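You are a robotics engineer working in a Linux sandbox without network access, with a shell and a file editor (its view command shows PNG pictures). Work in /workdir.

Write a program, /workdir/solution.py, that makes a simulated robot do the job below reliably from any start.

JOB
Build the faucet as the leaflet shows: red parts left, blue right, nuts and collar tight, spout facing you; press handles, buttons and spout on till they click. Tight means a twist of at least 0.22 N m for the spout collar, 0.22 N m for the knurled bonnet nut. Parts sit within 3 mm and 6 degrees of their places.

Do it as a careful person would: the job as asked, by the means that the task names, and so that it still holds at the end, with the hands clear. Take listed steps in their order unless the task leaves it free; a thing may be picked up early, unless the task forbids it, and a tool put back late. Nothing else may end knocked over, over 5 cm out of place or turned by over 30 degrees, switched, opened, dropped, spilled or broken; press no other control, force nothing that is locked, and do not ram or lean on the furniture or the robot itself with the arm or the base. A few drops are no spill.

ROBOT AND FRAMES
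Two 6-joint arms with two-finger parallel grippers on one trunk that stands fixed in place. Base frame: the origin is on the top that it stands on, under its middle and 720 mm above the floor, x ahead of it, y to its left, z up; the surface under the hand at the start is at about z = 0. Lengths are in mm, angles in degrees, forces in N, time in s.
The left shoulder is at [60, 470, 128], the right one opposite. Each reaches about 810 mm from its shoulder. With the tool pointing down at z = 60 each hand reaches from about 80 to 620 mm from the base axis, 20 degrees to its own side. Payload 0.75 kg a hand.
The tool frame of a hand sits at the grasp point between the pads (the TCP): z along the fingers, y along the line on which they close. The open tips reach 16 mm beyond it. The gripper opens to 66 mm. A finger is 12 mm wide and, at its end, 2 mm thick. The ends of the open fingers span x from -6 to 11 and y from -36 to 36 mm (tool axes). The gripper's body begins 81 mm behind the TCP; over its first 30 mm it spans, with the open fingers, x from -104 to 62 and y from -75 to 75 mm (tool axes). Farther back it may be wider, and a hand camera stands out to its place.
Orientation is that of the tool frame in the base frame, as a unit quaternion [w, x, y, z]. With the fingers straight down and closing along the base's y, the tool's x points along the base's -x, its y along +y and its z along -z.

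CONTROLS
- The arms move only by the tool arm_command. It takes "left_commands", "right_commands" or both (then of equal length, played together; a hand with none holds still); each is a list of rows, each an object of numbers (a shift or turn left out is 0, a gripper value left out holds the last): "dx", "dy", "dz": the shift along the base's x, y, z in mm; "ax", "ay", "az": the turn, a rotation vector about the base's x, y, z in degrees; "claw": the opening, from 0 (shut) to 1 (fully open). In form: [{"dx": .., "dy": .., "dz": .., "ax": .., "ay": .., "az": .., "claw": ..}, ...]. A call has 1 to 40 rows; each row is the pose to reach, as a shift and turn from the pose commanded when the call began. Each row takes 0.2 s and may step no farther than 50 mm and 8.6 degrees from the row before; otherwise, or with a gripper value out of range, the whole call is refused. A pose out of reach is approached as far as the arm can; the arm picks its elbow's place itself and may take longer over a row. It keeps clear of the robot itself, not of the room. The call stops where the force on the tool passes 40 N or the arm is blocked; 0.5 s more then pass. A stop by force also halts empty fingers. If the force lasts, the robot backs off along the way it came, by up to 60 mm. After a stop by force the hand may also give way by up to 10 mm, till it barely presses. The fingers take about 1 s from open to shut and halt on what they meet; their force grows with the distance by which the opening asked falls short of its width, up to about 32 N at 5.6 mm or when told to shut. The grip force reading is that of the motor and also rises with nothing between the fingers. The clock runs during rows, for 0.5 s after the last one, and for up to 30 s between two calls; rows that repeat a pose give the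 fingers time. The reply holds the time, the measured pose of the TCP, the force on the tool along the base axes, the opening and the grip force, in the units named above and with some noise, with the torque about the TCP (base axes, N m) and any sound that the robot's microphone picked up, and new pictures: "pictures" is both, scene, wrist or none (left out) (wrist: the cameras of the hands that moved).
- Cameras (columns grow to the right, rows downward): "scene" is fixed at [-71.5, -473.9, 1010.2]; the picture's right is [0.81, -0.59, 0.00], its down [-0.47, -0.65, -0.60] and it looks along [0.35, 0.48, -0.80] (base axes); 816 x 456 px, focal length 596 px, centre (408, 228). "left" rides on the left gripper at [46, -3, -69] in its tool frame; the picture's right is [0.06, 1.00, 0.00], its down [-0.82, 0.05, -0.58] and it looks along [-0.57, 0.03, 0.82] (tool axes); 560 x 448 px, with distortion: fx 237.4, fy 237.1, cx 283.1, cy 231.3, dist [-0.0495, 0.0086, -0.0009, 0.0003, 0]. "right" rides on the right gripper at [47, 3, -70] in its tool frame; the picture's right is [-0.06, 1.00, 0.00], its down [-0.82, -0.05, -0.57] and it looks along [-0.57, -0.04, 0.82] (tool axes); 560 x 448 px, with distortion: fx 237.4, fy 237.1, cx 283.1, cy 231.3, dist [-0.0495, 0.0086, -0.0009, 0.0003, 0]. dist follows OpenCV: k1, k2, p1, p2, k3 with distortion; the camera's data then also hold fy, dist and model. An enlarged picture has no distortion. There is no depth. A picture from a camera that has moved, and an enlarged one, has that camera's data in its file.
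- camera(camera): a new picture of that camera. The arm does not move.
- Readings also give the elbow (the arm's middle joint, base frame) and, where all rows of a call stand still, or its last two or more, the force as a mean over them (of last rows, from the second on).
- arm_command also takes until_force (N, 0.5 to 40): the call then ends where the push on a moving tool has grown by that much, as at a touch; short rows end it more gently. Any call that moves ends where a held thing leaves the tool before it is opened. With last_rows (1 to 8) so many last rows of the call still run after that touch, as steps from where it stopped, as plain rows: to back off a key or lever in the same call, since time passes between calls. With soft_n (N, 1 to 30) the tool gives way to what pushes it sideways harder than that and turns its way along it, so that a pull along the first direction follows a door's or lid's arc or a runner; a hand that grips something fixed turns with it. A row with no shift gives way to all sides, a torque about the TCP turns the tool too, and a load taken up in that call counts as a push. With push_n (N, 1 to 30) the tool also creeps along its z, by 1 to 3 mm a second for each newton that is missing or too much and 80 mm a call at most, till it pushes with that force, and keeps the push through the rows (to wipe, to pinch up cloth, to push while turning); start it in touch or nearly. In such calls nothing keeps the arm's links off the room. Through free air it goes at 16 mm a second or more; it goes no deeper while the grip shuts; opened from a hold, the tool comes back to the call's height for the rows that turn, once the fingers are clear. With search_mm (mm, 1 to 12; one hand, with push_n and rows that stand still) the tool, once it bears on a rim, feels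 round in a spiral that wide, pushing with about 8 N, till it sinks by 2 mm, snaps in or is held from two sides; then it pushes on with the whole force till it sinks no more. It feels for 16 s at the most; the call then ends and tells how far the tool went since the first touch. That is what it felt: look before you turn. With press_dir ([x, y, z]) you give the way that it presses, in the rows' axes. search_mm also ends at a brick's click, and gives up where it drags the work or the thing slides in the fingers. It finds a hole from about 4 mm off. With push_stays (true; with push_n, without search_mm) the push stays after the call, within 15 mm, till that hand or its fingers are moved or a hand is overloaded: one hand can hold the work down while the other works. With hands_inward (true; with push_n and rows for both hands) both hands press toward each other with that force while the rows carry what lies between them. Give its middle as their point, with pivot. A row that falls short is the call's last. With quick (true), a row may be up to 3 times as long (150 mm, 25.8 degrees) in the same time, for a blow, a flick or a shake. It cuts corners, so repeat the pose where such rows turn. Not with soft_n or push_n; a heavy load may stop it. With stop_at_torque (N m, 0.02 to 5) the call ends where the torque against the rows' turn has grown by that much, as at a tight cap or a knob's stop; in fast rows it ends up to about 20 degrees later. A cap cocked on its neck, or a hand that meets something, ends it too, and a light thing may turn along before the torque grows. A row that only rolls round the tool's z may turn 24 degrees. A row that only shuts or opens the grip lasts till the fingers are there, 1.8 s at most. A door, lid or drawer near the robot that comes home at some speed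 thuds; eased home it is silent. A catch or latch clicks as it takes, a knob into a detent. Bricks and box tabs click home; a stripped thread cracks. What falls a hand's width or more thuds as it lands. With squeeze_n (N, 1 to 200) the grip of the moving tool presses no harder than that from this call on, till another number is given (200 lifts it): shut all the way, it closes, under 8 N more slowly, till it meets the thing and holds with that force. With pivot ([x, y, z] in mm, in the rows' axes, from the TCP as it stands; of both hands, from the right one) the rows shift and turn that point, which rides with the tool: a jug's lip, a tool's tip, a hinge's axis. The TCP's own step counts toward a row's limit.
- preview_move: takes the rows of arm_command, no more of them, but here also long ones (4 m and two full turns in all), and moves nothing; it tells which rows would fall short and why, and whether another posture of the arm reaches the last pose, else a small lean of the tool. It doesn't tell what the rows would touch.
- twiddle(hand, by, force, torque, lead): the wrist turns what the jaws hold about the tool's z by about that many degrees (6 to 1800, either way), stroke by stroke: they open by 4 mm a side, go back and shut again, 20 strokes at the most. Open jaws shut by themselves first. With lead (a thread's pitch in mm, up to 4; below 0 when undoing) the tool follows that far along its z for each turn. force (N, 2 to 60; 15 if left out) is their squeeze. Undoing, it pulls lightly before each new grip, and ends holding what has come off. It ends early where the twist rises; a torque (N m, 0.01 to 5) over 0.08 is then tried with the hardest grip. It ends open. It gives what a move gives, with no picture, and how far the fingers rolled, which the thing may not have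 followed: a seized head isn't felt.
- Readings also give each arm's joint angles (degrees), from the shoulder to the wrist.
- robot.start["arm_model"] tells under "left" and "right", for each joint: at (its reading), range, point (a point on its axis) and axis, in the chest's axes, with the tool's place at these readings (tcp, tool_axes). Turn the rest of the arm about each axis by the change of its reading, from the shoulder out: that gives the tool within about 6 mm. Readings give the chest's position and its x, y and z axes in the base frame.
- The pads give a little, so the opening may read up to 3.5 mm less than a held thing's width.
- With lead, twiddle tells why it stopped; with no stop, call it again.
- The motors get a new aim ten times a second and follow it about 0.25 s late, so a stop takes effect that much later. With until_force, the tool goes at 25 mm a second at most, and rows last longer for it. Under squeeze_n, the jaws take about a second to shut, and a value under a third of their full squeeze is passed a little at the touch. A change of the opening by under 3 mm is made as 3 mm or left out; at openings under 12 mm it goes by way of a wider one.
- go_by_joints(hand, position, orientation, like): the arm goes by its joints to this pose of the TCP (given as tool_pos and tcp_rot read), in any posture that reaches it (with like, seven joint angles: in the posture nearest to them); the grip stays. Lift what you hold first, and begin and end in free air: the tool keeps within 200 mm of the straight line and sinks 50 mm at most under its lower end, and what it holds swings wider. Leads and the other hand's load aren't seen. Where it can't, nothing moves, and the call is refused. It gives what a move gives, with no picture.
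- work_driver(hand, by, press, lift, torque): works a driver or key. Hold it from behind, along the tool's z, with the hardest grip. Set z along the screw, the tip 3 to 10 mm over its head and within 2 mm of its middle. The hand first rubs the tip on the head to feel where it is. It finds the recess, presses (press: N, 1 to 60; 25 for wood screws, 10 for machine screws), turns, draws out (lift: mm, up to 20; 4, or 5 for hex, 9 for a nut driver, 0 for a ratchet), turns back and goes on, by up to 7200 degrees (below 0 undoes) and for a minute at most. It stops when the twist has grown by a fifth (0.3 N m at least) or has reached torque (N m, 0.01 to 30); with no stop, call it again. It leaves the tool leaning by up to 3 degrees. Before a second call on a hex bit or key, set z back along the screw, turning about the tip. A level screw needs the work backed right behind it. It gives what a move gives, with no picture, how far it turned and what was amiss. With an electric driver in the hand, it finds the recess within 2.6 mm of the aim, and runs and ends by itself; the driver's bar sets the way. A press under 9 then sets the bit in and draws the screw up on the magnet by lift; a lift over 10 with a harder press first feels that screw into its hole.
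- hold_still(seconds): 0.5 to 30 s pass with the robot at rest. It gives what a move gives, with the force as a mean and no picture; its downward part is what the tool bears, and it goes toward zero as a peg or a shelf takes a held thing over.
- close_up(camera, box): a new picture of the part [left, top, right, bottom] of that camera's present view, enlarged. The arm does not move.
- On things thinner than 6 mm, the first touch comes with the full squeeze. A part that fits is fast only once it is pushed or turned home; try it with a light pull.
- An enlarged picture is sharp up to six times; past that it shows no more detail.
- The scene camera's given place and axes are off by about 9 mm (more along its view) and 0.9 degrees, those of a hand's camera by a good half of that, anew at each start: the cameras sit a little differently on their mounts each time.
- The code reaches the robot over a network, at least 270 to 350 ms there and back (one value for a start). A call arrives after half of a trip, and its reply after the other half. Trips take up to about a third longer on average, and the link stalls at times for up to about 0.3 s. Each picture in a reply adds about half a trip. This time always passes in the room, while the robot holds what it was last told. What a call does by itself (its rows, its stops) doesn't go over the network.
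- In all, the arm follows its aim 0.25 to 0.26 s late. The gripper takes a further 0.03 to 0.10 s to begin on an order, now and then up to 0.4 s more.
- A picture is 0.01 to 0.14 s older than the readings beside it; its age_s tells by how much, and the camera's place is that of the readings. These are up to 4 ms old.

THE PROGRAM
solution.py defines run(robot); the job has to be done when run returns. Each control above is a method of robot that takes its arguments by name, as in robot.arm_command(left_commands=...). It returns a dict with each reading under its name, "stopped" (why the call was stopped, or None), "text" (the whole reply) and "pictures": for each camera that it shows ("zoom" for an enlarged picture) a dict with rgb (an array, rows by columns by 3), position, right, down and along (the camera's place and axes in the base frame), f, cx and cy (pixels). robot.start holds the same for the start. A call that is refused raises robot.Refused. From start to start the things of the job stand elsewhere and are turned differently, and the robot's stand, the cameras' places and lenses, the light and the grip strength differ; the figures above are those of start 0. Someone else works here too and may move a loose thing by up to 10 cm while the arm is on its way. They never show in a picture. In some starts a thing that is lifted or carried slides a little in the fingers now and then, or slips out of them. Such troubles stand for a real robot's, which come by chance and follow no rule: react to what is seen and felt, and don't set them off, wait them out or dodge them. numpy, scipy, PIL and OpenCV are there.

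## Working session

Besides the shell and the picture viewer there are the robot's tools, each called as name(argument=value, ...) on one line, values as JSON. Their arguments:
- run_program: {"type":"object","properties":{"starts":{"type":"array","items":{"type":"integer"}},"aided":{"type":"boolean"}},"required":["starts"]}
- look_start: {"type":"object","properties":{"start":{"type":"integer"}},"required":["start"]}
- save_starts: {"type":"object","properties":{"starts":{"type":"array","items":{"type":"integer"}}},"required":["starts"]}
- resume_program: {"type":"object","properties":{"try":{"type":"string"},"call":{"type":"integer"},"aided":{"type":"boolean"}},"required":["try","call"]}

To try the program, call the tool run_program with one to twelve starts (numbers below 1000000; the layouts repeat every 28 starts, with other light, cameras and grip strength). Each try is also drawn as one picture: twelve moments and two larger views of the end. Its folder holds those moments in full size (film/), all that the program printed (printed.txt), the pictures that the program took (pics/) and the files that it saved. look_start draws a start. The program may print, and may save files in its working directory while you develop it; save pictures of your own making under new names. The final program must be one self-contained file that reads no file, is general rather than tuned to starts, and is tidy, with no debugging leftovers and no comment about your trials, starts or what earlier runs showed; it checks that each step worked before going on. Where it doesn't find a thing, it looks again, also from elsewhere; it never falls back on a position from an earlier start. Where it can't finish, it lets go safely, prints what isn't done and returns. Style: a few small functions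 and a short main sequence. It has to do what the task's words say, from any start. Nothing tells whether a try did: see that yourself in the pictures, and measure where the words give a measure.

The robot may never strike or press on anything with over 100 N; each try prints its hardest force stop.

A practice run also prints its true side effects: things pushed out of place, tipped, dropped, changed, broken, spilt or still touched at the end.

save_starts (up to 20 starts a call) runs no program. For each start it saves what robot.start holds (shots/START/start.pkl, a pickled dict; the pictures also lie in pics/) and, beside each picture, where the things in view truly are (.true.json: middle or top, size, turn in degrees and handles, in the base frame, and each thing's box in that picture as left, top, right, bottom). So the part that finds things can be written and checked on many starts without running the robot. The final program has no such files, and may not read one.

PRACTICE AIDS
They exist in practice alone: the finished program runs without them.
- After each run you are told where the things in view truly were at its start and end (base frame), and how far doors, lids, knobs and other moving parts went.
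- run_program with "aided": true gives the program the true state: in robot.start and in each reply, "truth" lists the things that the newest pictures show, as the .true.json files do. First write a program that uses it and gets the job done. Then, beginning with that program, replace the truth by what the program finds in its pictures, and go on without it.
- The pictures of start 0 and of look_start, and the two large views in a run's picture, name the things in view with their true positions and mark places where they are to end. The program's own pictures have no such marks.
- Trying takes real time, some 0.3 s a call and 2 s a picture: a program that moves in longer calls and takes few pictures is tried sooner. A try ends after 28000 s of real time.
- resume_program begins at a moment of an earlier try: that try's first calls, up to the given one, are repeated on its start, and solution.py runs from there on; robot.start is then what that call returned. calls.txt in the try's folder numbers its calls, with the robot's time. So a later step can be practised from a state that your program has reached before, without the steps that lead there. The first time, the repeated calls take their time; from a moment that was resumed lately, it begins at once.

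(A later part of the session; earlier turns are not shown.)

run_program(starts=[56,57,58,59,60,71,74,76])

```text
start 56: the program ran to its end; ended at 1713 s after 735 calls; force stops 0; side effects: none; picture: runs/038_start56/film.png
truly, at the start (base frame, mm): faucet deck plate middle [337.0, 312.0, 6.0], turned 7.0 degrees; red valve cartridge middle [285.0, -239.0, 45.0], turned -23.0 degrees; handle dome middle [17.0, 174.0, 16.0], turned -166.0 degrees; blue valve cartridge middle [179.0, 49.0, 33.0], turned -166.0 degrees; handle dome middle [42.0, 336.0, 16.0], turned 7.0 degrees; spout collar middle [446.0, 408.0, 14.0], turned -158.0 degrees; knurled bonnet nut middle [410.0, 571.0, 10.0], turned 143.0 degrees; cross handle middle [514.0, -337.0, 17.0], turned -85.0 degrees; red index button middle [215.0, -369.0, 9.0], turned -102.0 degrees; knurled bonnet nut middle [295.0, 464.0, 10.0], turned -134.0 degrees; cross handle middle [170.0, -38.0, 17.0], turned 60.0 degrees; blue index button middle [451.0, -247.0, 9.0], turned -62.0 degrees; gooseneck spout middle [318.0, -328.0, 120.0], turned -31.0 degrees; faucet parts block middle [275.0, -236.0, 20.0], turned -121.0 degrees
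truly, at the end (base frame, mm): faucet deck plate middle [286.0, 59.0, 56.0], turned -90.0 degrees; handle dome middle [285.0, -39.0, 78.0], turned -165.0 degrees; handle dome middle [285.0, 160.0, 78.0], turned 22.0 degrees; spout collar middle [285.0, 60.0, 76.0], turned 119.0 degrees; cross handle middle [285.0, -40.0, 113.0], turned -90.0 degrees; knurled bonnet nut middle [285.0, -40.0, 73.0], turned 92.0 degrees; cross handle middle [285.0, 160.0, 113.0], turned 90.0 degrees; blue index button middle [285.0, -40.0, 132.0], turned -47.0 degrees; gooseneck spout middle [232.0, 60.0, 173.0], turned -90.0 degrees; faucet parts block middle [274.0, -236.0, 20.0], turned -122.0 degrees

start 57: the program ran to its end; ended at 1782 s after 768 calls; force stops 0; side effects: none; picture: runs/038_start57/film.png
truly, at the start (base frame, mm): faucet deck plate middle [339.0, 391.0, 6.0], turned -3.0 degrees; red valve cartridge middle [171.0, -252.0, 33.0], turned 165.0 degrees; handle dome middle [126.0, 229.0, 16.0], turned 147.0 degrees; blue valve cartridge middle [188.0, -376.0, 33.0], turned 178.0 degrees; handle dome middle [157.0, 64.0, 16.0], turned -114.0 degrees; spout collar middle [429.0, 24.0, 14.0], turned 80.0 degrees; knurled bonnet nut middle [336.0, 144.0, 10.0], turned 53.0 degrees; cross handle middle [488.0, -489.0, 17.0], turned 158.0 degrees; red index button middle [411.0, -276.0, 9.0], turned 107.0 degrees; knurled bonnet nut middle [414.0, 200.0, 10.0], turned 175.0 degrees; cross handle middle [267.0, -626.0, 17.0], turned -31.0 degrees; blue index button middle [166.0, -591.0, 9.0], turned 63.0 degrees; gooseneck spout middle [391.0, -453.0, 120.0], turned -4.0 degrees; leaflet middle [583.0, -7.0, 133.0], turned -87.0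 degrees; faucet parts block middle [310.0, -392.0, 20.0], turned -94.0 degrees
truly, at the end (base frame, mm): faucet deck plate middle [285.0, -139.0, 56.0], turned -90.0 degrees; handle dome middle [285.0, -41.0, 78.0], turned 133.0 degrees; handle dome middle [284.0, -240.0, 78.0], turned -143.0 degrees; spout collar middle [285.0, -140.0, 76.0], turned 94.0 degrees; knurled bonnet nut middle [285.0, -240.0, 73.0], turned 63.0 degrees; cross handle middle [285.0, -40.0, 113.0], turned -179.0 degrees; red index button middle [285.0, -40.0, 132.0], turned 116.0 degrees; knurled bonnet nut middle [285.0, -40.0, 73.0], turned 88.0 degrees; cross handle middle [285.0, -240.0, 113.0], turned 89.0 degrees; blue index button middle [285.0, -240.0, 132.0], turned 123.0 degrees; gooseneck spout middle [232.0, -141.0, 173.0], turned -89.0 degrees; faucet parts block middle [310.0, -391.0, 20.0], turned -94.0 degrees
Trying again: the red button is not where it was seen.
Trying again: the red button did not click.

start 58: the program ran to its end; ended at 1876 s after 807 calls; force stops 0; side effects: none; picture: runs/038_start58/film.png
truly, at the start (base frame, mm): faucet deck plate middle [86.0, 259.0, 6.0], turned 168.0 degrees; red valve cartridge middle [141.0, -65.0, 33.0], turned -91.0 degrees; handle dome middle [109.0, -8.0, 16.0], turned 176.0 degrees; blue valve cartridge middle [356.0, -435.0, 33.0], turned -44.0 degrees; handle dome middle [495.0, 430.0, 16.0], turned -86.0 degrees; spout collar middle [376.0, 147.0, 14.0], turned -139.0 degrees; knurled bonnet nut middle [297.0, 416.0, 10.0], turned -91.0 degrees; cross handle middle [39.0, -290.0, 17.0], turned 178.0 degrees; red index button middle [256.0, -334.0, 9.0], turned -148.0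 degrees; knurled bonnet nut middle [388.0, 362.0, 10.0], turned 159.0 degrees; cross handle middle [372.0, -106.0, 17.0], turned 105.0 degrees; blue index button middle [131.0, -268.0, 9.0], turned 0.0 degrees; gooseneck spout middle [387.0, -282.0, 120.0], turned 9.0 degrees; leaflet middle [542.0, 38.0, 133.0], turned -90.0 degrees; faucet parts block middle [294.0, -241.0, 20.0], turned -81.0 degrees
truly, at the end (base frame, mm): faucet deck plate middle [235.0, 11.0, 56.0], turned -90.0 degrees; red valve cartridge middle [235.0, 110.0, 85.0], turned -10.0 degrees; handle dome middle [235.0, -90.0, 78.0], turned -45.0 degrees; blue valve cartridge middle [236.0, -90.0, 85.0], turned -9.0 degrees; handle dome middle [234.0, 111.0, 78.0], turned -161.0 degrees; spout collar middle [235.0, 10.0, 76.0], turned 162.0 degrees; cross handle middle [235.0, -90.0, 113.0], turned 90.0 degrees; red index button middle [235.0, 110.0, 132.0], turned 95.0 degrees; knurled bonnet nut middle [235.0, -90.0, 73.0], turned -145.0 degrees; cross handle middle [235.0, 110.0, 113.0], turned 179.0 degrees; blue index button middle [235.0, -90.0, 132.0], turned -33.0 degrees; gooseneck spout middle [182.0, 11.0, 173.0], turned -91.0 degrees; faucet parts block middle [294.0, -243.0, 20.0], turned -79.0 degrees

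start 59: the program ran to its end; ended at 1734 s after 767 calls; force stops 0; side effects: none; picture: runs/038_start59/film.png
truly, at the start (base frame, mm): faucet deck plate middle [391.0, -118.0, 6.0], turned -97.0 degrees; red valve cartridge middle [381.0, -338.0, 33.0], turned 72.0 degrees; handle dome middle [78.0, -196.0, 16.0], turned -19.0 degrees; blue valve cartridge middle [191.0, -542.0, 33.0], turned -113.0 degrees; handle dome middle [147.0, 59.0, 16.0], turned 0.0 degrees; spout collar middle [364.0, 185.0, 14.0], turned -157.0 degrees; knurled bonnet nut middle [238.0, 176.0, 10.0], turned 115.0 degrees; cross handle middle [207.0, -671.0, 17.0], turned -6.0 degrees; red index button middle [435.0, -219.0, 9.0], turned 14.0 degrees; knurled bonnet nut middle [486.0, 266.0, 10.0], turned 111.0 degrees; cross handle middle [301.0, -674.0, 17.0], turned 138.0 degrees; blue index button middle [170.0, -271.0, 9.0], turned 55.0 degrees; gooseneck spout middle [434.0, -592.0, 120.0], turned 2.0 degrees; faucet parts block middle [348.0, -539.0, 20.0], turned -88.0 degrees; leaflet middle [578.0, -189.0, 133.0], turned -91.0 degrees
truly, at the end (base frame, mm): faucet deck plate middle [284.0, -241.0, 56.0], turned -90.0 degrees; handle dome middle [284.0, -341.0, 78.0], turned -18.0 degrees; handle dome middle [285.0, -139.0, 78.0], turned 30.0 degrees; spout collar middle [285.0, -240.0, 76.0], turned 176.0 degrees; knurled bonnet nut middle [285.0, -340.0, 73.0], turned 66.0 degrees; cross handle middle [285.0, -140.0, 113.0], turned 90.0 degrees; red index button middle [285.0, -140.0, 132.0], turned 12.0 degrees; cross handle middle [285.0, -340.0, 113.0], turned -90.0 degrees; blue index button middle [285.0, -340.0, 132.0], turned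 70.0 degrees; gooseneck spout middle [232.0, -240.0, 173.0], turned -89.0 degrees; faucet parts block middle [348.0, -539.0, 20.0], turned -88.0 degrees; leaflet middle [578.0, -189.0, 133.0], turned -91.0 degrees

start 60: the program ran to its end; ended at 1750 s after 771 calls; force stops 0; side effects: none; picture: runs/038_start60/film.png
truly, at the start (base frame, mm): faucet deck plate middle [261.0, -8.0, 6.0], turned -10.0 degrees; red valve cartridge middle [168.0, -352.0, 33.0], turned -118.0 degrees; handle dome middle [259.0, 122.0, 16.0], turned -10.0 degrees; blue valve cartridge middle [360.0, -254.0, 33.0], turned -139.0 degrees; handle dome middle [441.0, -190.0, 16.0], turned 109.0 degrees; spout collar middle [452.0, 35.0, 14.0], turned -58.0 degrees; knurled bonnet nut middle [98.0, 161.0, 10.0], turned 32.0 degrees; cross handle middle [443.0, -750.0, 17.0], turned -97.0 degrees; red index button middle [453.0, -412.0, 9.0], turned -40.0 degrees; knurled bonnet nut middle [384.0, 177.0, 10.0], turned 95.0 degrees; cross handle middle [127.0, -635.0, 17.0], turned -42.0 degrees; blue index button middle [161.0, -265.0, 9.0], turned -129.0 degrees; gooseneck spout middle [455.0, -598.0, 120.0], turned -9.0 degrees; faucet parts block middle [380.0, -529.0, 20.0], turned -99.0 degrees; leaflet middle [607.0, -195.0, 133.0], turned -91.0 degrees
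truly, at the end (base frame, mm): faucet deck plate middle [286.0, -239.0, 56.0], turned -90.0 degrees; handle dome middle [284.0, -140.0, 78.0], turned -12.0 degrees; handle dome middle [284.0, -340.0, 78.0], turned 153.0 degrees; spout collar middle [285.0, -240.0, 76.0], turned -73.0 degrees; cross handle middle [285.0, -340.0, 113.0], turned 0.0 degrees; red index button middle [285.0, -140.0, 132.0], turned 34.0 degrees; cross handle middle [285.0, -140.0, 113.0], turned 90.0 degrees; blue index button middle [285.0, -340.0, 132.0], turned -130.0 degrees; gooseneck spout middle [232.0, -240.0, 173.0], turned -90.0 degrees; faucet parts block middle [380.0, -529.0, 20.0], turned -99.0 degrees; leaflet middle [607.0, -195.0, 133.0], turned -91.0 degrees

start 71: the program ran to its end; ended at 1976 s after 878 calls; force stops 0; side effects: none; picture: runs/038_start71/film.png
truly, at the start (base frame, mm): faucet deck plate middle [415.0, 38.0, 6.0], turned 99.0 degrees; red valve cartridge middle [143.0, -348.0, 33.0], turned -149.0 degrees; handle dome middle [99.0, 156.0, 16.0], turned 137.0 degrees; blue valve cartridge middle [169.0, -102.0, 33.0], turned 127.0 degrees; handle dome middle [497.0, 397.0, 16.0], turned 119.0 degrees; spout collar middle [454.0, 253.0, 14.0], turned 34.0 degrees; knurled bonnet nut middle [297.0, 423.0, 10.0], turned 137.0 degrees; cross handle middle [366.0, -495.0, 17.0], turned 13.0 degrees; red index button middle [149.0, -150.0, 9.0], turned 112.0 degrees; knurled bonnet nut middle [287.0, 267.0, 10.0], turned 38.0 degrees; cross handle middle [496.0, -304.0, 17.0], turned 65.0 degrees; blue index button middle [403.0, -187.0, 9.0], turned -42.0 degrees; gooseneck spout middle [392.0, -372.0, 120.0], turned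 -4.0 degrees; faucet parts block middle [311.0, -310.0, 20.0], turned -94.0 degrees; leaflet middle [609.0, 11.0, 133.0], turned -90.0 degrees
truly, at the end (base frame, mm): faucet deck plate middle [285.0, -41.0, 56.0], turned -90.0 degrees; handle dome middle [285.0, -140.0, 78.0], turned -147.0 degrees; handle dome middle [285.0, 60.0, 78.0], turned 44.0 degrees; spout collar middle [285.0, -40.0, 76.0], turned -36.0 degrees; cross handle middle [285.0, -140.0, 113.0], turned -180.0 degrees; red index button middle [285.0, 60.0, 132.0], turned -23.0 degrees; cross handle middle [285.0, 60.0, 113.0], turned 90.0 degrees; blue index button middle [285.0, -140.0, 132.0], turned -11.0 degrees; gooseneck spout middle [232.0, -39.0, 173.0], turned -91.0 degrees; faucet parts block middle [311.0, -309.0, 20.0], turned -93.0 degrees
Trying again: the red button is not where it was seen.

start 74: the program ran to its end; ended at 1838 s after 793 calls; force stops 0; side effects: none; picture: runs/038_start74/film.png
truly, at the start (base frame, mm): faucet deck plate middle [278.0, 60.0, 6.0], turned -134.0 degrees; red valve cartridge middle [331.0, -434.0, 33.0], turned -46.0 degrees; handle dome middle [452.0, -96.0, 16.0], turned 48.0 degrees; blue valve cartridge middle [192.0, -379.0, 33.0], turned 49.0 degrees; handle dome middle [463.0, 188.0, 16.0], turned 114.0 degrees; spout collar middle [473.0, 79.0, 14.0], turned -36.0 degrees; knurled bonnet nut middle [217.0, 275.0, 10.0], turned -168.0 degrees; cross handle middle [172.0, -729.0, 17.0], turned -145.0 degrees; red index button middle [387.0, -304.0, 9.0], turned -35.0 degrees; knurled bonnet nut middle [292.0, 224.0, 10.0], turned 170.0 degrees; cross handle middle [453.0, -393.0, 17.0], turned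 -118.0 degrees; blue index button middle [147.0, -568.0, 9.0], turned -152.0 degrees; gooseneck spout middle [368.0, -622.0, 120.0], turned -16.0 degrees; leaflet middle [613.0, -249.0, 133.0], turned -88.0 degrees; faucet parts block middle [302.0, -544.0, 20.0], turned -106.0 degrees
truly, at the end (base frame, mm): faucet deck plate middle [284.0, -239.0, 56.0], turned -90.0 degrees; red valve cartridge middle [285.0, -140.0, 85.0], turned -68.0 degrees; handle dome middle [285.0, -341.0, 78.0], turned 96.0 degrees; blue valve cartridge middle [286.0, -340.0, 85.0], turned 69.0 degrees; handle dome middle [286.0, -139.0, 78.0], turned 84.0 degrees; spout collar middle [285.0, -240.0, 76.0], turned -64.0 degrees; knurled bonnet nut middle [285.0, -140.0, 73.0], turned 134.0 degrees; cross handle middle [285.0, -340.0, 113.0], turned 0.0 degrees; red index button middle [285.0, -140.0, 132.0], turned 10.0 degrees; knurled bonnet nut middle [285.0, -340.0, 73.0], turned 108.0 degrees; cross handle middle [285.0, -140.0, 113.0], turned -89.0 degrees; blue index button middle [285.0, -340.0, 132.0], turned -61.0 degrees; gooseneck spout middle [232.0, -240.0, 173.0], turned -90.0 degrees; faucet parts block middle [301.0, -544.0, 20.0], turned -106.0 degrees; leaflet middle [613.0, -249.0, 133.0], turned -88.0 degrees

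start 76: the program ran to its end; ended at 3550 s after 1583 calls; force stops 0; side effects: none; picture: runs/038_start76/film.png
truly, at the start (base frame, mm): faucet deck plate middle [235.0, 317.0, 6.0], turned -4.0 degrees; red valve cartridge middle [302.0, -231.0, 33.0], turned 16.0 degrees; handle dome middle [373.0, 157.0, 16.0], turned -122.0 degrees; blue valve cartridge middle [456.0, -163.0, 33.0], turned 69.0 degrees; handle dome middle [210.0, 658.0, 16.0], turned -179.0 degrees; spout collar middle [435.0, 435.0, 14.0], turned 123.0 degrees; knurled bonnet nut middle [215.0, 486.0, 10.0], turned 144.0 degrees; cross handle middle [182.0, -280.0, 17.0], turned 140.0 degrees; red index button middle [288.0, -69.0, 10.0], turned 4.0 degrees; knurled bonnet nut middle [335.0, 511.0, 10.0], turned -161.0 degrees; cross handle middle [299.0, -400.0, 17.0], turned -33.0 degrees; blue index button middle [159.0, -88.0, 9.0], turned 74.0 degrees; gooseneck spout middle [369.0, -193.0, 120.0], turned 3.0 degrees
truly, at the end (base frame, mm): faucet deck plate middle [235.0, 110.0, 56.0], turned -90.0 degrees; handle dome middle [235.0, 10.0, 78.0], turned -166.0 degrees; handle dome middle [235.0, 210.0, 78.0], turned 45.0 degrees; spout collar middle [235.0, 110.0, 76.0], turned 20.0 degrees; knurled bonnet nut middle [235.0, 10.0, 73.0], turned 150.0 degrees; cross handle middle [235.0, 210.0, 113.0], turned 0.0 degrees; red index button middle [235.0, 210.0, 132.0], turned -94.0 degrees; knurled bonnet nut middle [235.0, 210.0, 73.0], turned 61.0 degrees; cross handle middle [235.0, 10.0, 113.0], turned -90.0 degrees; blue index button middle [235.0, 10.0, 132.0], turned 13.0 degrees; gooseneck spout middle [183.0, 100.0, 173.0], turned -79.0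 degrees; leaflet middle [546.0, 141.0, 133.0], turned -95.0 degrees
Trying again: the red button is not what it seemed.
Trying again: the red button is not where it was seen.
Trying again: the red button is not where it was seen.
Trying again: the right arm was stopped: stopped in row 8 (right hand): the held thing left the tool; the commanded pose is now the measured one.
Trying again: the red button did not click.
Trying again: the red button did not click.
Trying again: the red button is not what it seemed.
Trying again: the spout does not face the robot.
Trying again: the spout does not face the robot.
Trying again: the spout does not face the robot.
Trying again: the spout does not face the robot.
Trying again: the spout does not face the robot.
Trying again: the spout does not face the robot.
Trying again: the spout does not face the robot.
GIVING UP the spout does not face the robot
```

```bash
cd /workdir; cat > dev/lg <<'E'
#!/bin/bash
# lg RUNDIRGLOB 'from pattern' 'regex' [n]
grep -A3000 -m1 -E "$2" /workdir/runs/$1/dbg.txt | grep -v IDENT | grep -E "$3" | sed -E 's/ M \[[^]]*\]//; s/ [0-9]+s\]/]/; s/ +/ /g; s/the (right|left) tool went since the first touch/w/; s/ \{\}//g' | cut -c1-190 | head -${4:-60}
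E
chmod +x dev/lg; for d in runs/038*; do grep -A3 DRAW $d/dbg.txt | grep slide | sed -E 's/.* F //' | tr '\n' ' '; echo; done; dev/lg 038_start57 "PLAN red button" "PLAN|PRINT|load |LOWER|press|measure|TOOK" 50
```

```text
[-9.2 -3.3 -0.7] {} [ 2.3  0.7 -7.8] {} [1.  1.  2.1] {} 
[-8.8 -1.9 -3.3] {} [ 0.9 -0.7 -7.7] {} [10.4  1.6  1. ] {} 
[ 7.7 10.5 -1.8] {} [ 1.1 -1.  -8.7] {} [0.4 1.2 4.1] {} 
[11.2 -2.7  1.5] {} [ 1.6 -1.4 -7.5] {} [12.  -2.8  0.7] {} 
[13.1 -3.9  0.6] {} [ 0.  -0.3 -8.2] {} [ 8.8 -2.1  2.1] {} 
[ 9.6  5.7 -2.3] {} [ 2.6  1.5 -7.5] {} [-1.3 -0.2  2.6] {} 
[-6.1  2.3 -2.9] {} [ 1.7 -1.  -6.9] {} [0.6 0.9 1.7] {} 
[  5.3 -20.9  -5.6] {} [ 1.8 -6.8 -7.6] {} [ 0.4 -0.7  1. ] {} 
[641] PLAN red button [ 411.3 -274.43 0.04] right True cost 1.2 lean 0 [283.46 -38.73 123. ] tilts 0>0 0.5s
[643] PRINT Trying again: the red button is not where it was seen.
[649] PLAN red button [ 476.98 -311.29 0. ] right True cost 1.4 lean 0 [283.46 -38.73 123. ] tilts 0>0 1.5s
[652] measure v 125 red button [6. 6. 0.5 0.3 0.3 0. ] share 0.72 41 moved [-0.12 0.51 1.89 -0.18 -0.09 -0. ]
[656] measure v 126 red button [2. 2. 0.5 0.3 0.3 0. ] share 0.93 54 moved [-1.16 -0.32 0.18 0.2 0.08 -0. ]
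[659] TOOK red button open 19.6 gf 32.7 F [-3.7 -1.4 2.9] [21. 27. 92. -2. 62. 10.]
[661] measure v 127 red button [1.5 0.7 2. 0.2 2. 0. ] share 0.94 31 moved [-0.02 0.12 -0.21 0.2 0.1 0. ]
[661] load red button change [-0.01 0.12 0.21 -0.22 0.04 -0. ] vs nominal [-0.41 -0.08 -2.03 -0.1 0.1 0.55] open 19.6 gf 33.0 F [ 1.6 0.4 -5.6]
[663] measure v 128 red button [1.5 0.7 2. 0.2 2. 0. ] share 0.97 32 moved [-0.03 -0.08 0.19 -0.12 0.24 -0. ]
[663] load red button change [ 0.03 0.07 -0.19 -0.26 -0.09 0. ] vs nominal [-0.38 -0. -2.22 -0.36 0.02 0.55] open 19.6 gf 33.3 F [ -7.5 -12.8 -4.9]
[666] LOWER from [ 0.99 -0.62 11.7 -0.03 0.28 -0. ] [ 63. 27. 65. -2. 88. -69.]
[669] press 5 2s went [ 0. 0.1 0. -0. -0. 0.2] open 19.6 gf 32.8 F [ 1.2 0.5 14.1]
[670] STOP arm_command stopped in row 3 (right hand): it sank and bears again, or is held from two sides; the commanded pose is now the measured one
[670] press 8 {'search_mm': 4} 9s went [-3.39 2. -7.46 -0.04 0.35 0.59] open 19.6 gf 33.3 F [-4. -8. -2.1] {'w': [-3.3, 2.0, -7.3]}
[670] LOWER to [-1.95 1.82 0.79 0.59 -0.26 0.61] 
[671] press 12 2s went [ 0.2 -0.12 -0.81 0.72 -0.35 -0.29] open 19.6 gf 32.3 F [ 0.7 1.9 16.9]
[672] press 20 2s went [ 0. -0.23 0.09 0.8 -0.41 -0. ] open 19.6 gf 32.8 F [-1.7 -1.1 25. ]
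[673] press 28 2s went [-0.1 -0.12 0.09 0.62 -0.32 -0. ] open 19.6 gf 32.5 F [-1.9 -4.2 31.9]
[674] press 1 2s went [-0.01 0.25 -0.08 -1.11 0.67 -0.01] open 19.6 gf 33.1 F [-6.6 -9.9 3.2]
[679] measure v 129 red button [2 2 3 3 3 0] share 0.86 50 moved [-0.24 -0.1 1.47 -0.21 -0.46 0. ]
[679] PRINT Trying again: the red button did not click.
[679] PLAN red button [283.22 -38.83 124.47] right True cost 2.8 lean 0 [283.46 -38.73 123. ] tilts 1>0 0.9s
[682] measure v 131 red button [6. 6. 0.5 0.3 0.3 0. ] share 0.86 50 moved [ 0.12 -0.13 0.17 0.24 0.26 0. ]
[686] measure v 132 red button [2. 2. 0.5 0.3 0.3 0. ] share 0.84 49 moved [-0.04 0.3 0.18 -0.48 -0.18 -0. ]
[689] TOOK red button open 19.4 gf 33.2 F [ 4.7 11. 0.8] [63. 28. 65. -2. 88. -8.]
[691] measure v 133 red button [1.5 0.7 2. 0.2 2. 0. ] share 0.88 29 moved [-0.06 -0.31 -0.17 0.36 0.05 0. ]
[691] load red button change [ 0.31 -0.02 0.18 -0.14 -0.33 0. ] vs nominal [-0.06 -0.13 1.2 -0.2 -0.13 0.08] open 19.4 gf 32.8 F [ -5.9 -11.2 -3.6]
[693] measure v 134 red button [1.5 0.7 2. 0.2 2. 0. ] share 0.97 32 moved [ 0.01 0.01 0.11 -0.11 -0.1 -0. ]
[693] load red button change [-0. 0.02 -0.11 0.01 -0.15 0. ] vs nominal [-0.06 -0.11 1.1 -0.19 -0.28 0.08] open 19.4 gf 33.2 F [ 8.5 16.6 4.2]
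[696] LOWER from [ 0.28 0.8 10.64 -0.12 0.21 0.47] [ 63. 27. 64. -1. 89. 111.]
[698] LOWER to [-0.12 -0.05 1.58 -0. -0.19 0.16] 
[699] press 12 2s went [-0.1 -0.41 -0.9 0.4 -0.1 0.09] open 19.4 gf 33.4 F [-2.1 -6.6 15.2] {'heard': 'snap'}
[700] press 1 2s went [ 0. 0.11 0. -0.27 0.14 0. ] open 19.4 gf 32.9 F [ -8.3 -14.3 2.3]
[704] PLAN blue button [ 165.45 -590.61 0. ] right True cost 3.2 lean 0 [ 283.68 -238.73 123. ] tilts 0>0 0.6s
[708] measure v 136 blue button [6. 6. 0.5 0.3 0.3 0. ] share 0.83 48 moved [ 1.22 -1.84 1.69 0.24 0.01 -0. ]
[712] measure v 137 blue button [2. 2. 0.5 0.3 0.3 0. ] share 0.86 50 moved [-1.14 1.09 -0.74 -0.12 0.17 -0. ]
[715] TOOK blue button open 19.4 gf 33.0 F [ 2.5 -2.4 5.3] [-47. -22. 154. -2. 48. -28.]
[717] measure v 138 blue button [1.5 0.7 2. 0.2 2. 0. ] share 0.94 31 moved [ 0.72 0.43 -0.4 0.07 -0.23 -0. ]
[717] load blue button change [-0.59 0.6 0.4 -0.13 -0.2 0. ] vs nominal [-1.7 0.01 -1.49 -0.4 -0.46 -0. ] open 19.4 gf 33.0 F [ 1.2 -1.1 -6.8]
[719] measure v 139 blue button [1.5 0.7 2. 0.2 2. 0. ] share 0.91 30 moved [ 0.01 0.01 0.1 0.12 -0.13 0. ]
[719] load blue button change [-0.02 -0. -0.1 0. -0.17 0. ] vs nominal [-1.71 0.01 -1.59 -0.4 -0.63 -0. ] open 19.4 gf 32.5 F [-5.1 -5.6 -3.2]
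[722] LOWER from [ 0.17 -0.29 11.42 -0.12 -0.1 0.39] [ 47. -4. 108. -2. 77. 5.]
[724] LOWER to [ 0.5 -0.04 1.58 -0.19 0.1 -0.12] 
[725] press 12 2s went [-0.59 0.09 -1.1 0.22 -0.21 -0.19] open 19.4 gf 32.6 F [-0.8 0.4 15.6] {'heard': 'snap'}
[726] press 1 2s went [-0. 0. 0.1 -0.07 0.07 0. ] open 19.4 gf 32.9 F [-3.3 -2.8 -1.7]
[732] measure v 140 spout [4. 4. 1.5 0.7 0.7 7. ] share 0.60 159 moved [ 1.27 0.42 0. -0.51 -0.3 0.12]
[732] PLAN spout [ 393.96 -396.35 10.02] right True cost 2.5 lean 0 [ 283.57 -138.73 61. ] tilts 2>0 0.1s
[734] measure v 141 spout [6. 6. 0.5 0.3 0.3 0.3] share 0.63 113 moved [ 0.81 0.13 0.19 -0.07 -0.1 -0.15]
[738] measure v 142 spout [2. 2. 0.5 0.3 0.3 0.1] share 0.67 114 moved [ 0.17 0.64 1.56 0.07 -0.02 0.07]
[741] TOOK spout open 17.1 gf 33.2 F [ 3.2 -0.2 6.4] [ 11. -2. 104. -0. 78. 109.]
```

```bash
cd /workdir; dev/lg 038_start76 "PLAN red button" "PLAN|PRINT|load |LOWER|press [^1]|press 12|STOP" 110
```

```text
[663] PLAN red button [285.11 -67.68 0. ] right False cost 15.1 lean 12 [120. 100. 0.] tilts 0>0 8.0s
[666] PRINT Trying again: the red button is not what it seemed.
[666] PLAN red button [286.99 -74.71 11.55] right False cost 29.8 lean 90 [ 233.46 -313.46 10.5 ] tilts 90>90 41.3s
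[669] PRINT Trying again: the red button is not where it was seen.
[672] PLAN red button [286.78 -75.1 10.46] right False cost 32.0 lean 90 [ 280. -310.75 10.5 ] tilts 90>90 26.2s
[674] PRINT Trying again: the red button is not where it was seen.
[677] PLAN red button [287.22 -74.89 10.48] right False cost 33.3 lean 102 [ 233.46 -313.46 10.5 ] tilts 90>90 25.3s
[690] load red button change [-0.65 1.98 1.1 0.04 -1.13 0. ] vs nominal [-6.76 -0.13 0.34 0.77 -2.33 1.6 ] open 19.4 gf 33.1 F [ 0.8 -5.3 -9. ]
[693] STOP arm_command stopped in row 8 (right hand): the held thing left the tool; the commanded pose is now the measured one
[693] PRINT Trying again: the right arm was stopped: stopped in row 8 (right hand): the held thing left the tool; the commanded pose is now the measured one.
[700] PLAN red button [ 229.11 -261.91 0.03] right False cost 11.8 lean 12 [120. 100. 0.] tilts 0>0 5.8s
[713] load red button change [ 0.58 -0.35 0.69 -0.2 0.51 0.04] vs nominal [ 0.36 0.05 0.25 -0.35 0.57 0.27] open 19.5 gf 33.1 F [ 0.6 0. -7.2]
[716] load red button change [ 0.05 0.01 1.47 -0.06 0.3 0.01] vs nominal [ 0.41 0.06 1.72 -0.42 0.87 0.28] open 19.4 gf 32.9 F [-0.7 0.7 4. ]
[720] press 2 2s went [ 1.14 -0.38 -9.39 0.03 -0.1 -0.1 ] open 19.4 gf 32.8 F [-0.1 5.2 7.5]
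[725] PLAN red button [120.86 99.95 0. ] left True cost 0.9 lean 0 [233.51 212.47 123. ] tilts 0>0 0.4s
[739] load red button change [ 0.15 -1.2 1.1 0.12 0.47 -0. ] vs nominal [-0.45 0.1 0.08 0.08 0.47 -0.38] open 19.4 gf 33.3 F [ 0.4 -0.4 -6.8]
[741] load red button change [-0.04 -0. 0.03 -0.01 -0.05 -0. ] vs nominal [-0.49 0.1 0.11 0.07 0.42 -0.38] open 19.5 gf 33.0 F [ 5.1 -7.5 2. ]
[744] LOWER from [-0.01 -0.9 11.15 -0.09 0.06 0.43] [-56. -7. 111. -1. 75. -16.]
[746] LOWER to [-0.4 -0.09 1.9 0.3 0.2 0.2 ] 
[747] press 12 2s went [ 0.09 -0.11 -0.11 -0.5 -0.33 -0.2 ] open 19.4 gf 33.1 F [-0.2 -0.3 15.4]
[748] press 20 2s went [ 0.09 -0.11 -0.11 -0.42 -0.28 -0. ] open 19.4 gf 32.9 F [-3.9 3.7 23.6]
[749] press 28 2s went [ 0.86 -1.11 -4.32 -0.75 -0.5 0.2 ] open 19.4 gf 33.1 F [-2.8 4.8 31.4]
[755] PRINT Trying again: the red button did not click.
[755] PLAN red button [232.33 213.93 124.06] left True cost 1.2 lean 0 [233.51 212.47 123. ] tilts 0>0 0.3s
[767] load red button change [-0.1 0.18 -0.49 -0.04 0.15 -0. ] vs nominal [ 0.54 0.21 -1.46 -0.37 0.22 -0.08] open 19.4 gf 32.9 F [ 1.3 -1.9 -4.8]
[769] load red button change [-0.03 0.04 0.02 -0.25 -0.12 0. ] vs nominal [ 0.51 0.25 -1.44 -0.62 0.09 -0.08] open 19.4 gf 32.4 F [-4.6 5.9 -3.4]
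[772] LOWER from [ 0.22 0.43 11.13 -0.14 -0.19 -0.02] [-56. -7. 111. -1. 76. 74.]
[774] LOWER to [-0.68 -0.74 1.91 -0.14 0.16 -0.04] 
[775] press 12 2s went [-0. -0.1 -0.11 -0.25 -0.17 0.1 ] open 19.4 gf 33.2 F [-1.5 2.3 14.6]
[776] press 20 2s went [ 0.09 -0.11 -0.21 -0.33 -0.22 0. ] open 19.4 gf 32.9 F [-2.9 3.8 19.1]
[777] press 28 2s went [ 0.08 -0. -2.61 -0.33 -0.22 0.11] open 19.4 gf 32.8 F [-4. 4.7 31.7]
[783] PRINT Trying again: the red button did not click.
[783] PLAN red button [231.69 214.08 124.36] left True cost 1.5 lean 0 [233.51 212.47 123. ] tilts 0>0 0.3s
[785] PRINT Trying again: the red button is not what it seemed.
[785] PLAN red button [232.05 213.83 147.52] left False cost 4.5 lean 125 [289.25 420. 10.5 ] tilts 180>90 4.4s
[797] load red button change [-3.18 -1.07 -2.76 0.01 1.08 -0.02] vs nominal [-3.82 -0.35 -2.86 0.07 1.22 0.3 ] open 19.5 gf 33.5 F [ 0.9 -1.8 -6.3]
[800] load red button change [ 2.63 -0.39 0.05 -0.07 1.2 0.1 ] vs nominal [-1.19 -0.74 -2.81 0.01 2.43 0.39] open 19.4 gf 33.5 F [ 1.5 -0.3 3.7]
[804] press 2 2s went [-0.31 -0.2 -0. -0.07 0.01 0.07] open 19.4 gf 33.1 F [3.5 0.2 6.4]
[809] PLAN red button [289.45 419.6 10.5 ] left False cost 12.3 lean 90 [320. 450.75 10.5 ] tilts 90>90 26.3s
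[824] load red button change [ 1.31 0.96 -1.36 0.01 1.77 0.47] vs nominal [ 1.43 0.19 -2.29 0.08 1.61 -0.04] open 19.4 gf 33.3 F [ 1.5 1.3 -5.9]
[826] load red button change [ 0.01 -0.09 0.03 0.01 0.18 0.23] vs nominal [ 1.45 0.1 -2.26 0.08 1.79 0.19] open 19.4 gf 33.5 F [-6.8 -0.4 -1.1]
[830] press 2 2s went [ 0.29 -0.44 -2.89 -0.05 -0.1 -0.01] open 19.4 gf 33.2 F [1.4 0.3 5.6]
[835] PLAN red button [319.98 449.93 10.5 ] left False cost 5.7 lean 45 [300. 500. 0.] tilts 90>0 11.5s
[847] load red button change [-0.16 0.54 -0.1 0.01 -0.28 0.01] vs nominal [ 0.22 0.14 -0.24 -0. -0.15 0.09] open 19.4 gf 32.9 F [ 0.5 -0.8 -6.6]
[850] load red button change [0.06 0.01 0.02 0. 0.15 0. ] vs nominal [ 0.27 0.15 -0.22 -0. 0.01 0.1 ] open 19.4 gf 33.4 F [0.8 0.3 3.1]
[854] press 2 2s went [ 0.29 -0.3 -4. -0.02 -0.1 -0.02] open 19.4 gf 33.3 F [0.2 1.2 3.2]
[859] PLAN red button [300.13 500.35 0. ] left True cost 1.1 lean 0 [233.51 212.47 123. ] tilts 0>0 0.4s
[874] load red button change [-0.27 0.3 0.34 0.01 0.06 -0. ] vs nominal [-0.56 0.22 -0.61 -0.34 0.41 0.15] open 19.4 gf 33.3 F [ 0.9 -0.1 -6.8]
[876] load red button change [-0.01 -0.02 0.01 0. -0.02 0. ] vs nominal [-0.57 0.2 -0.6 -0.33 0.39 0.15] open 19.4 gf 32.9 F [-4.2 6.5 -3.2]
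[879] LOWER from [ 0.86 -0.15 10.72 -0.17 0.01 -0.32] [-56. -7. 111. -2. 76. 45.]
[881] LOWER to [-0.25 -0.42 1.03 -0.14 0.14 -0.27] 
[882] press 12 2s went [ 0.58 0.2 -1.21 -0.39 -0.15 -0.17] open 19.4 gf 32.4 F [-0.6 0.3 16.2] {'heard': 'snap'}
[887] PLAN blue button [156.65 -86.9 0. ] right True cost 5.5 lean 12 [233.59 12.47 123. ] tilts 0>0 1.0s
[904] load blue button change [-0.28 -0.35 -0.16 -0.18 0.32 0.04] vs nominal [-0.07 -0.03 -1.88 -0.27 0.54 0. ] open 19.4 gf 32.7 F [-0.1 0.5 -5.6]
[906] load blue button change [-0.03 0.02 0.09 -0.01 -0.04 0. ] vs nominal [-0.1 -0.02 -1.79 -0.28 0.51 0. ] open 19.4 gf 32.9 F [ -3.7 -12.4 -5.1]
[909] LOWER from [-1.22 0.58 13.82 0.03 0.06 -0.08] [ 74. 25. 69. -11. 75. 29.]
[911] LOWER to [ 0.77 -0.36 1.61 0.11 -0.4 -0.16] 
[912] press 12 2s went [-0.02 0.47 -1. 0.48 -0.13 0.14] open 19.4 gf 32.7 F [-0.5 0.8 16. ] {'heard': 'snap'}
[919] PLAN spout [ 365.82 -135.09 10.14] left True cost 12.0 lean 64 [233.55 112.47 61. ] tilts 1>0 0.6s
[940] load spout change [ 0.09 -0.75 -2.83 0.02 2.01 -0.05] vs nominal [ 0.2 0.4 -2.2 -0.28 1.64 -0.17] open 17.3 gf 33.0 F [ 2.6 -4.8 -8.1]
[943] load spout change [ 0.34 0.01 -0.05 0.02 -0.07 -0.01] vs nominal [ 0.53 0.41 -2.25 -0.26 1.57 -0.19] open 17.1 gf 33.1 F [-0.4 1. 2. ]
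[946] LOWER from [ 0.71 0.69 33.08 0.1 -0.36 0.17] [-36. 0. 116. -71. 74. 108.]
[949] press 5 2s went [-0.01 -0.1 0. -0.12 -0.03 0.01] open 17.1 gf 32.8 F [-1.5 2.5 4.4]
[950] press 8 {'search_mm': 4} 17s went [ 2.96 1.25 -2.95 -0.9 0.76 0.63] open 17.3 gf 33.2 F [ 3.6 -0.9 12.1] {'w': [2.7, 1.4, -2.9]}
[952] press 5 2s went [-0.45 -0.37 0.09 0.42 -0.51 -0.32] open 17.3 gf 33.0 F [-1.6 0.5 5.9]
[953] load spout change [-1.61 -2.1 -2.82 0.43 0.88 -1. ] vs nominal [-1.08 -1.69 -5.07 0.18 2.45 -1.18] open 17.3 gf 33.0 F [-1.6 0.5 5.9]
[954] STOP arm_command stopped in row 3 (left hand): it sank and bears again, or is held from two sides; the commanded pose is now the measured one
[954] press 8 {'search_mm': 5} 16s went [ 0.87 7.23 -26.13 0.66 -1.94 -0.34] open 17.1 gf 33.2 F [ 0.3 -2. 0.9] {'w': [1.2, 7.3, -26.2]}
[954] LOWER to [ 4.22 8.73 -0.09 1.82 -1.71 -0.81] 
[955] press 12 2s went [-0.21 -2.35 -0.68 -1.25 0.34 0.22] open 17.3 gf 32.7 F [ 0.1 0.8 12.4]
[956] press 20 2s went [-0.39 -2.73 -1.28 -0.81 0.38 0.27] open 17.3 gf 33.1 F [-1.8 1.5 21.4] {'heard': 'snap'}
[1033] PRINT Trying again: the spout does not face the robot.
[1111] PRINT Trying again: the spout does not face the robot.
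[1194] PRINT Trying again: the spout does not face the robot.
[1266] PRINT Trying again: the spout does not face the robot.
[1343] PRINT Trying again: the spout does not face the robot.
[1416] PRINT Trying again: the spout does not face the robot.
[1497] PRINT Trying again: the spout does not face the robot.
[1581] PRINT GIVING UP the spout does not face the robot
```

```bash
cd /workdir; dev/lg 038_start76 "PLAN red button" "PLAN|PRINT|measure|TOOK" 400 | grep -v "1.5 0.7" | cut -c1-120 | head -60; grep -A3000 -m1 "PLAN red button" runs/038_start76/dbg.txt | grep IDENT | cut -c1-200 | head -20
```

```text
[663] PLAN red button [285.11 -67.68 0. ] right False cost 15.1 lean 12 [120. 100. 0.] tilts 0>0 8.0s
[666] PRINT Trying again: the red button is not what it seemed.
[666] PLAN red button [286.99 -74.71 11.55] right False cost 29.8 lean 90 [ 233.46 -313.46 10.5 ] tilts 90>90 41.3s
[669] PRINT Trying again: the red button is not where it was seen.
[672] PLAN red button [286.78 -75.1 10.46] right False cost 32.0 lean 90 [ 280. -310.75 10.5 ] tilts 90>90 26.2s
[674] PRINT Trying again: the red button is not where it was seen.
[677] PLAN red button [287.22 -74.89 10.48] right False cost 33.3 lean 102 [ 233.46 -313.46 10.5 ] tilts 90>90 25.3s
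[681] measure v 136 red button [ 6. 6. 0.5 0.3 0.3 21. ] share 0.63 62 moved [ 0.2 1.28 1.13 -0.63 -0.07 -0.73]
[685] measure v 137 red button [2. 2. 0.5 0.3 0.3 7. ] share 0.70 69 moved [-0.55 -1.14 -0.35 0.23 -0.07 -0.28]
[688] TOOK red button open 19.5 gf 32.9 F [ -4.6 -14.1 12.5] [ 60. 25. 97. 4. 50. -43.]
[693] STOP arm_command stopped in row 8 (right hand): the held thing left the tool; the commanded pose is now the measur
[693] PRINT Trying again: the right arm was stopped: stopped in row 8 (right hand): the held thing left the tool; the co
[700] PLAN red button [ 229.11 -261.91 0.03] right False cost 11.8 lean 12 [120. 100. 0.] tilts 0>0 5.8s
[704] measure v 144 red button [6. 6. 0.5 0.3 0.3 0. ] share 0.51 30 moved [-1. -0.3 -1.43 -0.02 0.44 -0. ]
[708] measure v 145 red button [2. 2. 0.5 0.3 0.3 0. ] share 0.78 49 moved [ 1.09 0.96 -2.18 -0.08 -0.37 -0. ]
[711] TOOK red button open 19.5 gf 32.5 F [0.9 1.4 4.6] [ 51. -7. 143. -0. 32. -14.]
[725] PLAN red button [120.86 99.95 0. ] left True cost 0.9 lean 0 [233.51 212.47 123. ] tilts 0>0 0.4s
[730] measure v 149 red button [6. 6. 0.5 0.3 0.3 0. ] share 0.49 28 moved [-1.07 -1.67 -1. -0.29 -0.08 0. ]
[734] measure v 150 red button [2. 2. 0.5 0.3 0.3 0. ] share 0.86 50 moved [ 0.26 0.8 -2.61 0.27 0.11 0. ]
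[737] TOOK red button open 19.4 gf 33.1 F [-0.1 -1.1 5. ] [-80. 15. 111. -1. 53. -84.]
[755] measure v 153 red button [2 2 3 3 3 0] share 0.83 48 moved [-1.18 1.46 1.06 0.12 0.26 0. ]
[755] PRINT Trying again: the red button did not click.
[755] PLAN red button [232.33 213.93 124.06] left True cost 1.2 lean 0 [233.51 212.47 123. ] tilts 0>0 0.3s
[758] measure v 155 red button [6. 6. 0.5 0.3 0.3 0. ] share 0.86 50 moved [-0.46 0.48 -0.47 -0.09 -0.23 -0. ]
[762] measure v 156 red button [2. 2. 0.5 0.3 0.3 0. ] share 0.81 47 moved [ 0.51 -0.92 1.02 0.09 -0.29 0. ]
[765] TOOK red button open 19.4 gf 32.9 F [-2.6 2.7 1.6] [-57. -7. 113. -1. 74. 73.]
[783] measure v 159 red button [2 2 3 3 3 0] share 0.90 52 moved [-1.82 1.61 1.36 0.08 -0.07 -0. ]
[783] PRINT Trying again: the red button did not click.
[783] PLAN red button [231.69 214.08 124.36] left True cost 1.5 lean 0 [233.51 212.47 123. ] tilts 0>0 0.3s
[785] PRINT Trying again: the red button is not what it seemed.
[785] PLAN red button [232.05 213.83 147.52] left False cost 4.5 lean 125 [289.25 420. 10.5 ] tilts 180>90 4.4s
[788] measure v 162 red button [6. 6. 0.5 0.3 0.3 0. ] share 0.58 64 moved [ 0.29 -0.68 2.16 0.08 -0.22 -0. ]
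[792] measure v 163 red button [2. 2. 0.5 0.3 0.3 0. ] share 0.55 60 moved [-0.8 1.18 -0.98 -0.55 -0.21 -0. ]
[795] TOOK red button open 19.5 gf 32.8 F [0.4 1.6 3.4] [-52. -36. 155. -53. 8. 52.]
[809] PLAN red button [289.45 419.6 10.5 ] left False cost 12.3 lean 90 [320. 450.75 10.5 ] tilts 90>90 26.3s
[812] measure v 167 red button [ 6. 6. 0.5 0.3 0.3 21. ] share 0.58 45 moved [ 0. -0.04 -0.66 -0.44 -0.13 -0.9 ]
[819] measure v 168 red button [2. 2. 0.5 0.3 0.3 7. ] share 0.62 48 moved [-0.21 0.49 -0.17 -0.24 0.34 0.42]
[822] TOOK red button open 19.4 gf 32.8 F [-2. -0.3 2.6] [-12. -8. 143. -2. 45. -15.]
[835] PLAN red button [319.98 449.93 10.5 ] left False cost 5.7 lean 45 [300. 500. 0.] tilts 90>0 11.5s
[838] measure v 172 red button [ 6. 6. 0.5 0.3 0.3 21. ] share 0.88 52 moved [ 0.42 -1.55 -0.38 -0.01 0.52 -0.44]
[842] measure v 173 red button [2. 2. 0.5 0.3 0.3 7. ] share 0.88 51 moved [-0.64 -0.11 -0.58 -0.06 0. 0.1 ]
[845] TOOK red button open 19.4 gf 33.3 F [-1.1 0.7 2.7] [ 28. 12. 132. -44. 67. 141.]
[859] PLAN red button [300.13 500.35 0. ] left True cost 1.1 lean 0 [233.51 212.47 123. ] tilts 0>0 0.4s
[862] measure v 177 red button [6. 6. 0.5 0.3 0.3 0. ] share 0.95 55 moved [ 0.64 0.03 -0.15 0.12 0.34 -0. ]
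[869] measure v 178 red button [2. 2. 0.5 0.3 0.3 0. ] share 0.90 52 moved [-0.61 -0.11 -0.27 -0.02 0.02 -0. ]
[872] TOOK red button open 19.4 gf 32.9 F [-2.2 0.3 4.8] [ 7. -6. 139. -1. 46. 3.]
[887] PLAN blue button [156.65 -86.9 0. ] right True cost 5.5 lean 12 [233.59 12.47 123. ] tilts 0>0 1.0s
[891] measure v 182 blue button [6. 6. 0.5 0.3 0.3 0. ] share 0.78 49 moved [0.53 3.4 2.11 0.16 0.19 0. ]
[895] measure v 183 blue button [2. 2. 0.5 0.3 0.3 0. ] share 0.75 47 moved [-0.2 -1.28 -0.47 0. -0.45 -0. ]
[899] measure v 184 blue button [2. 2. 0.5 0.3 0.3 0. ] share 0.68 44 moved [-0.18 -0.31 -0.3 -0.07 -0.03 -0. ]
[902] TOOK blue button open 19.4 gf 32.7 F [1.3 2.9 6.2] [ 75. 13. 115. 5. 41. -38.]
[919] PLAN spout [ 365.82 -135.09 10.14] left True cost 12.0 lean 64 [233.55 112.47 61. ] tilts 1>0 0.6s
[923] measure v 188 spout [6. 6. 0.5 0.3 0.3 0.3] share 0.71 114 moved [-0.3 2.98 -0.02 0.33 0.33 0.27]
[927] measure v 189 spout [2. 2. 0.5 0.3 0.3 0.1] share 0.82 115 moved [-0.42 -1.89 -0.29 -0.31 -0.34 0.16]
[931] measure v 190 spout [2. 2. 0.5 0.3 0.3 0.1] share 0.74 107 moved [-0.41 0.24 0.14 0.07 -0. 0.01]
[934] TOOK spout open 17.3 gf 33.2 F [-0.9 5.8 2.1] [-75. 45. 59. 66. 47. -89.]
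[954] STOP arm_command stopped in row 3 (left hand): it sank and bears again, or is held from two sides; the commanded p
[965] measure v 195 spout [6. 6. 0.5 0.3 0.3 0.3] share 0.68 118 moved [ 2.56 0.18 1.5 -0.06 -0.29 0.12]
[969] measure v 196 spout [2. 2. 0.5 0.3 0.3 0.1] share 0.69 129 moved [ 0.12 -0.34 0.16 -0.09 -0.13 0.33]
[972] TOOK spout open 17.3 gf 33.2 F [ 2.8 -6. 0.1] [-64. 7. 83. -1. 89. 100.]
[666 1576s]   IDENT v 124 red [285.11 -67.68] -> ('red button', 90, array([287., -75.,  12.])) idge0:0.17/5 tton0:0.29/5 idge90:0.19/6 tton90:0.72/51 tton180:0.16/3 10.4s
[669 1614s]   IDENT v 125 red [286.34 -65.48] -> None idge0:0.15/4 tton90:0.34/10 idge90:0.20/6 tton180:0.17/3 8.3s
[672 1628s]   IDENT v 129 red [284.74 -67.14] -> ('red button', 90, array([287., -75.,  11.])) idge0:0.27/15 tton0:0.36/8 idge90:0.32/20 tton90:0.55/35 tton180:0.27/7 6.4s
[674 1660s]   IDENT v 130 red [286.   -65.88] -> None idge0:0.14/3 tton90:0.33/9 idge90:0.16/5 tton180:0.17/3 4.5s
[677 1675s]   IDENT v 134 red [285.16 -66.98] -> ('red button', 90, array([287., -75.,  13.])) idge0:0.25/14 tton0:0.36/7 idge90:0.29/18 tton90:0.54/34 tton180:0.35/13 5.3s
[680 1714s]   IDENT v 135 red [286.42 -65.68] -> ('red button', 90, array([287., -75.,  12.])) idge0:0.17/5 tton90:0.74/54 idge90:0.24/12 tton180:0.26/7 4.7s
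[700 1762s]   IDENT v 142 red [ 229.54 -262.22] -> ('red button', 0, array([ 228., -262.,   -8.])) idge0:0.28/17 tton0:0.75/33 0.7s
[703 1778s]   IDENT v 143 red [ 229.11 -261.91] -> ('red button', 0, array([ 229., -262.,   -5.])) idge0:0.20/7 tton0:0.88/46 idge90:0.13/3 tton90:0.29/8 tton180:0.72/54 5.6s
[729 1835s]   IDENT v 148 red [120.86  99.95] -> ('red button', 0, array([120.,  99.,  -5.])) idge0:0.24/12 tton0:0.95/51 idge90:0.12/3 tton90:0.26/7 tton180:0.71/52 4.4s
[757 1883s]   IDENT v 154 red [232.33 213.93] -> ('red button', 0, array([232., 214., 125.])) idge0:0.26/13 tton0:0.93/50 idge90:0.28/12 tton90:0.28/9 tton180:0.73/55 4.3s
[785 1927s]   IDENT v 160 red [231.69 214.08] -> ('red button', 180, array([232., 214., 148.])) idge0:0.26/13 tton0:0.81/38 idge90:0.21/6 tton90:0.32/10 tton180:0.75/57 4.9s
[787 1941s]   IDENT v 161 red [232.02 213.81] -> ('red button', 180, array([232., 214., 149.])) idge0:0.18/4 tton180:0.60/40 idge90:0.25/13 tton90:0.33/7 4.6s
[811 2013s]   IDENT v 166 red [280.2  419.63] -> ('red button', 90, array([289., 420.,  10.])) idge0:0.12/3 tton90:0.62/30 idge90:0.19/5 tton180:0.22/5 4.7s
[837 2069s]   IDENT v 171 red [320.   459.18] -> ('red button', 90, array([320., 448.,  10.])) idge0:0.15/3 tton90:0.93/50 idge90:0.29/14 tton180:0.29/8 4.9s
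[861 2112s]   IDENT v 176 red [300.13 500.35] -> ('red button', 0, array([300., 500.,  -1.])) idge0:0.21/9 tton0:0.95/51 idge90:0.12/2 tton90:0.29/7 tton180:0.55/31 4.9s
[890 2169s]   IDENT v 181 blue [156.65 -86.9 ] -> ('blue button', 0, array([157., -85.,   2.])) idge0:0.24/10 tton0:0.89/49 idge90:0.18/5 tton90:0.30/9 tton180:0.51/27 5.2s
```

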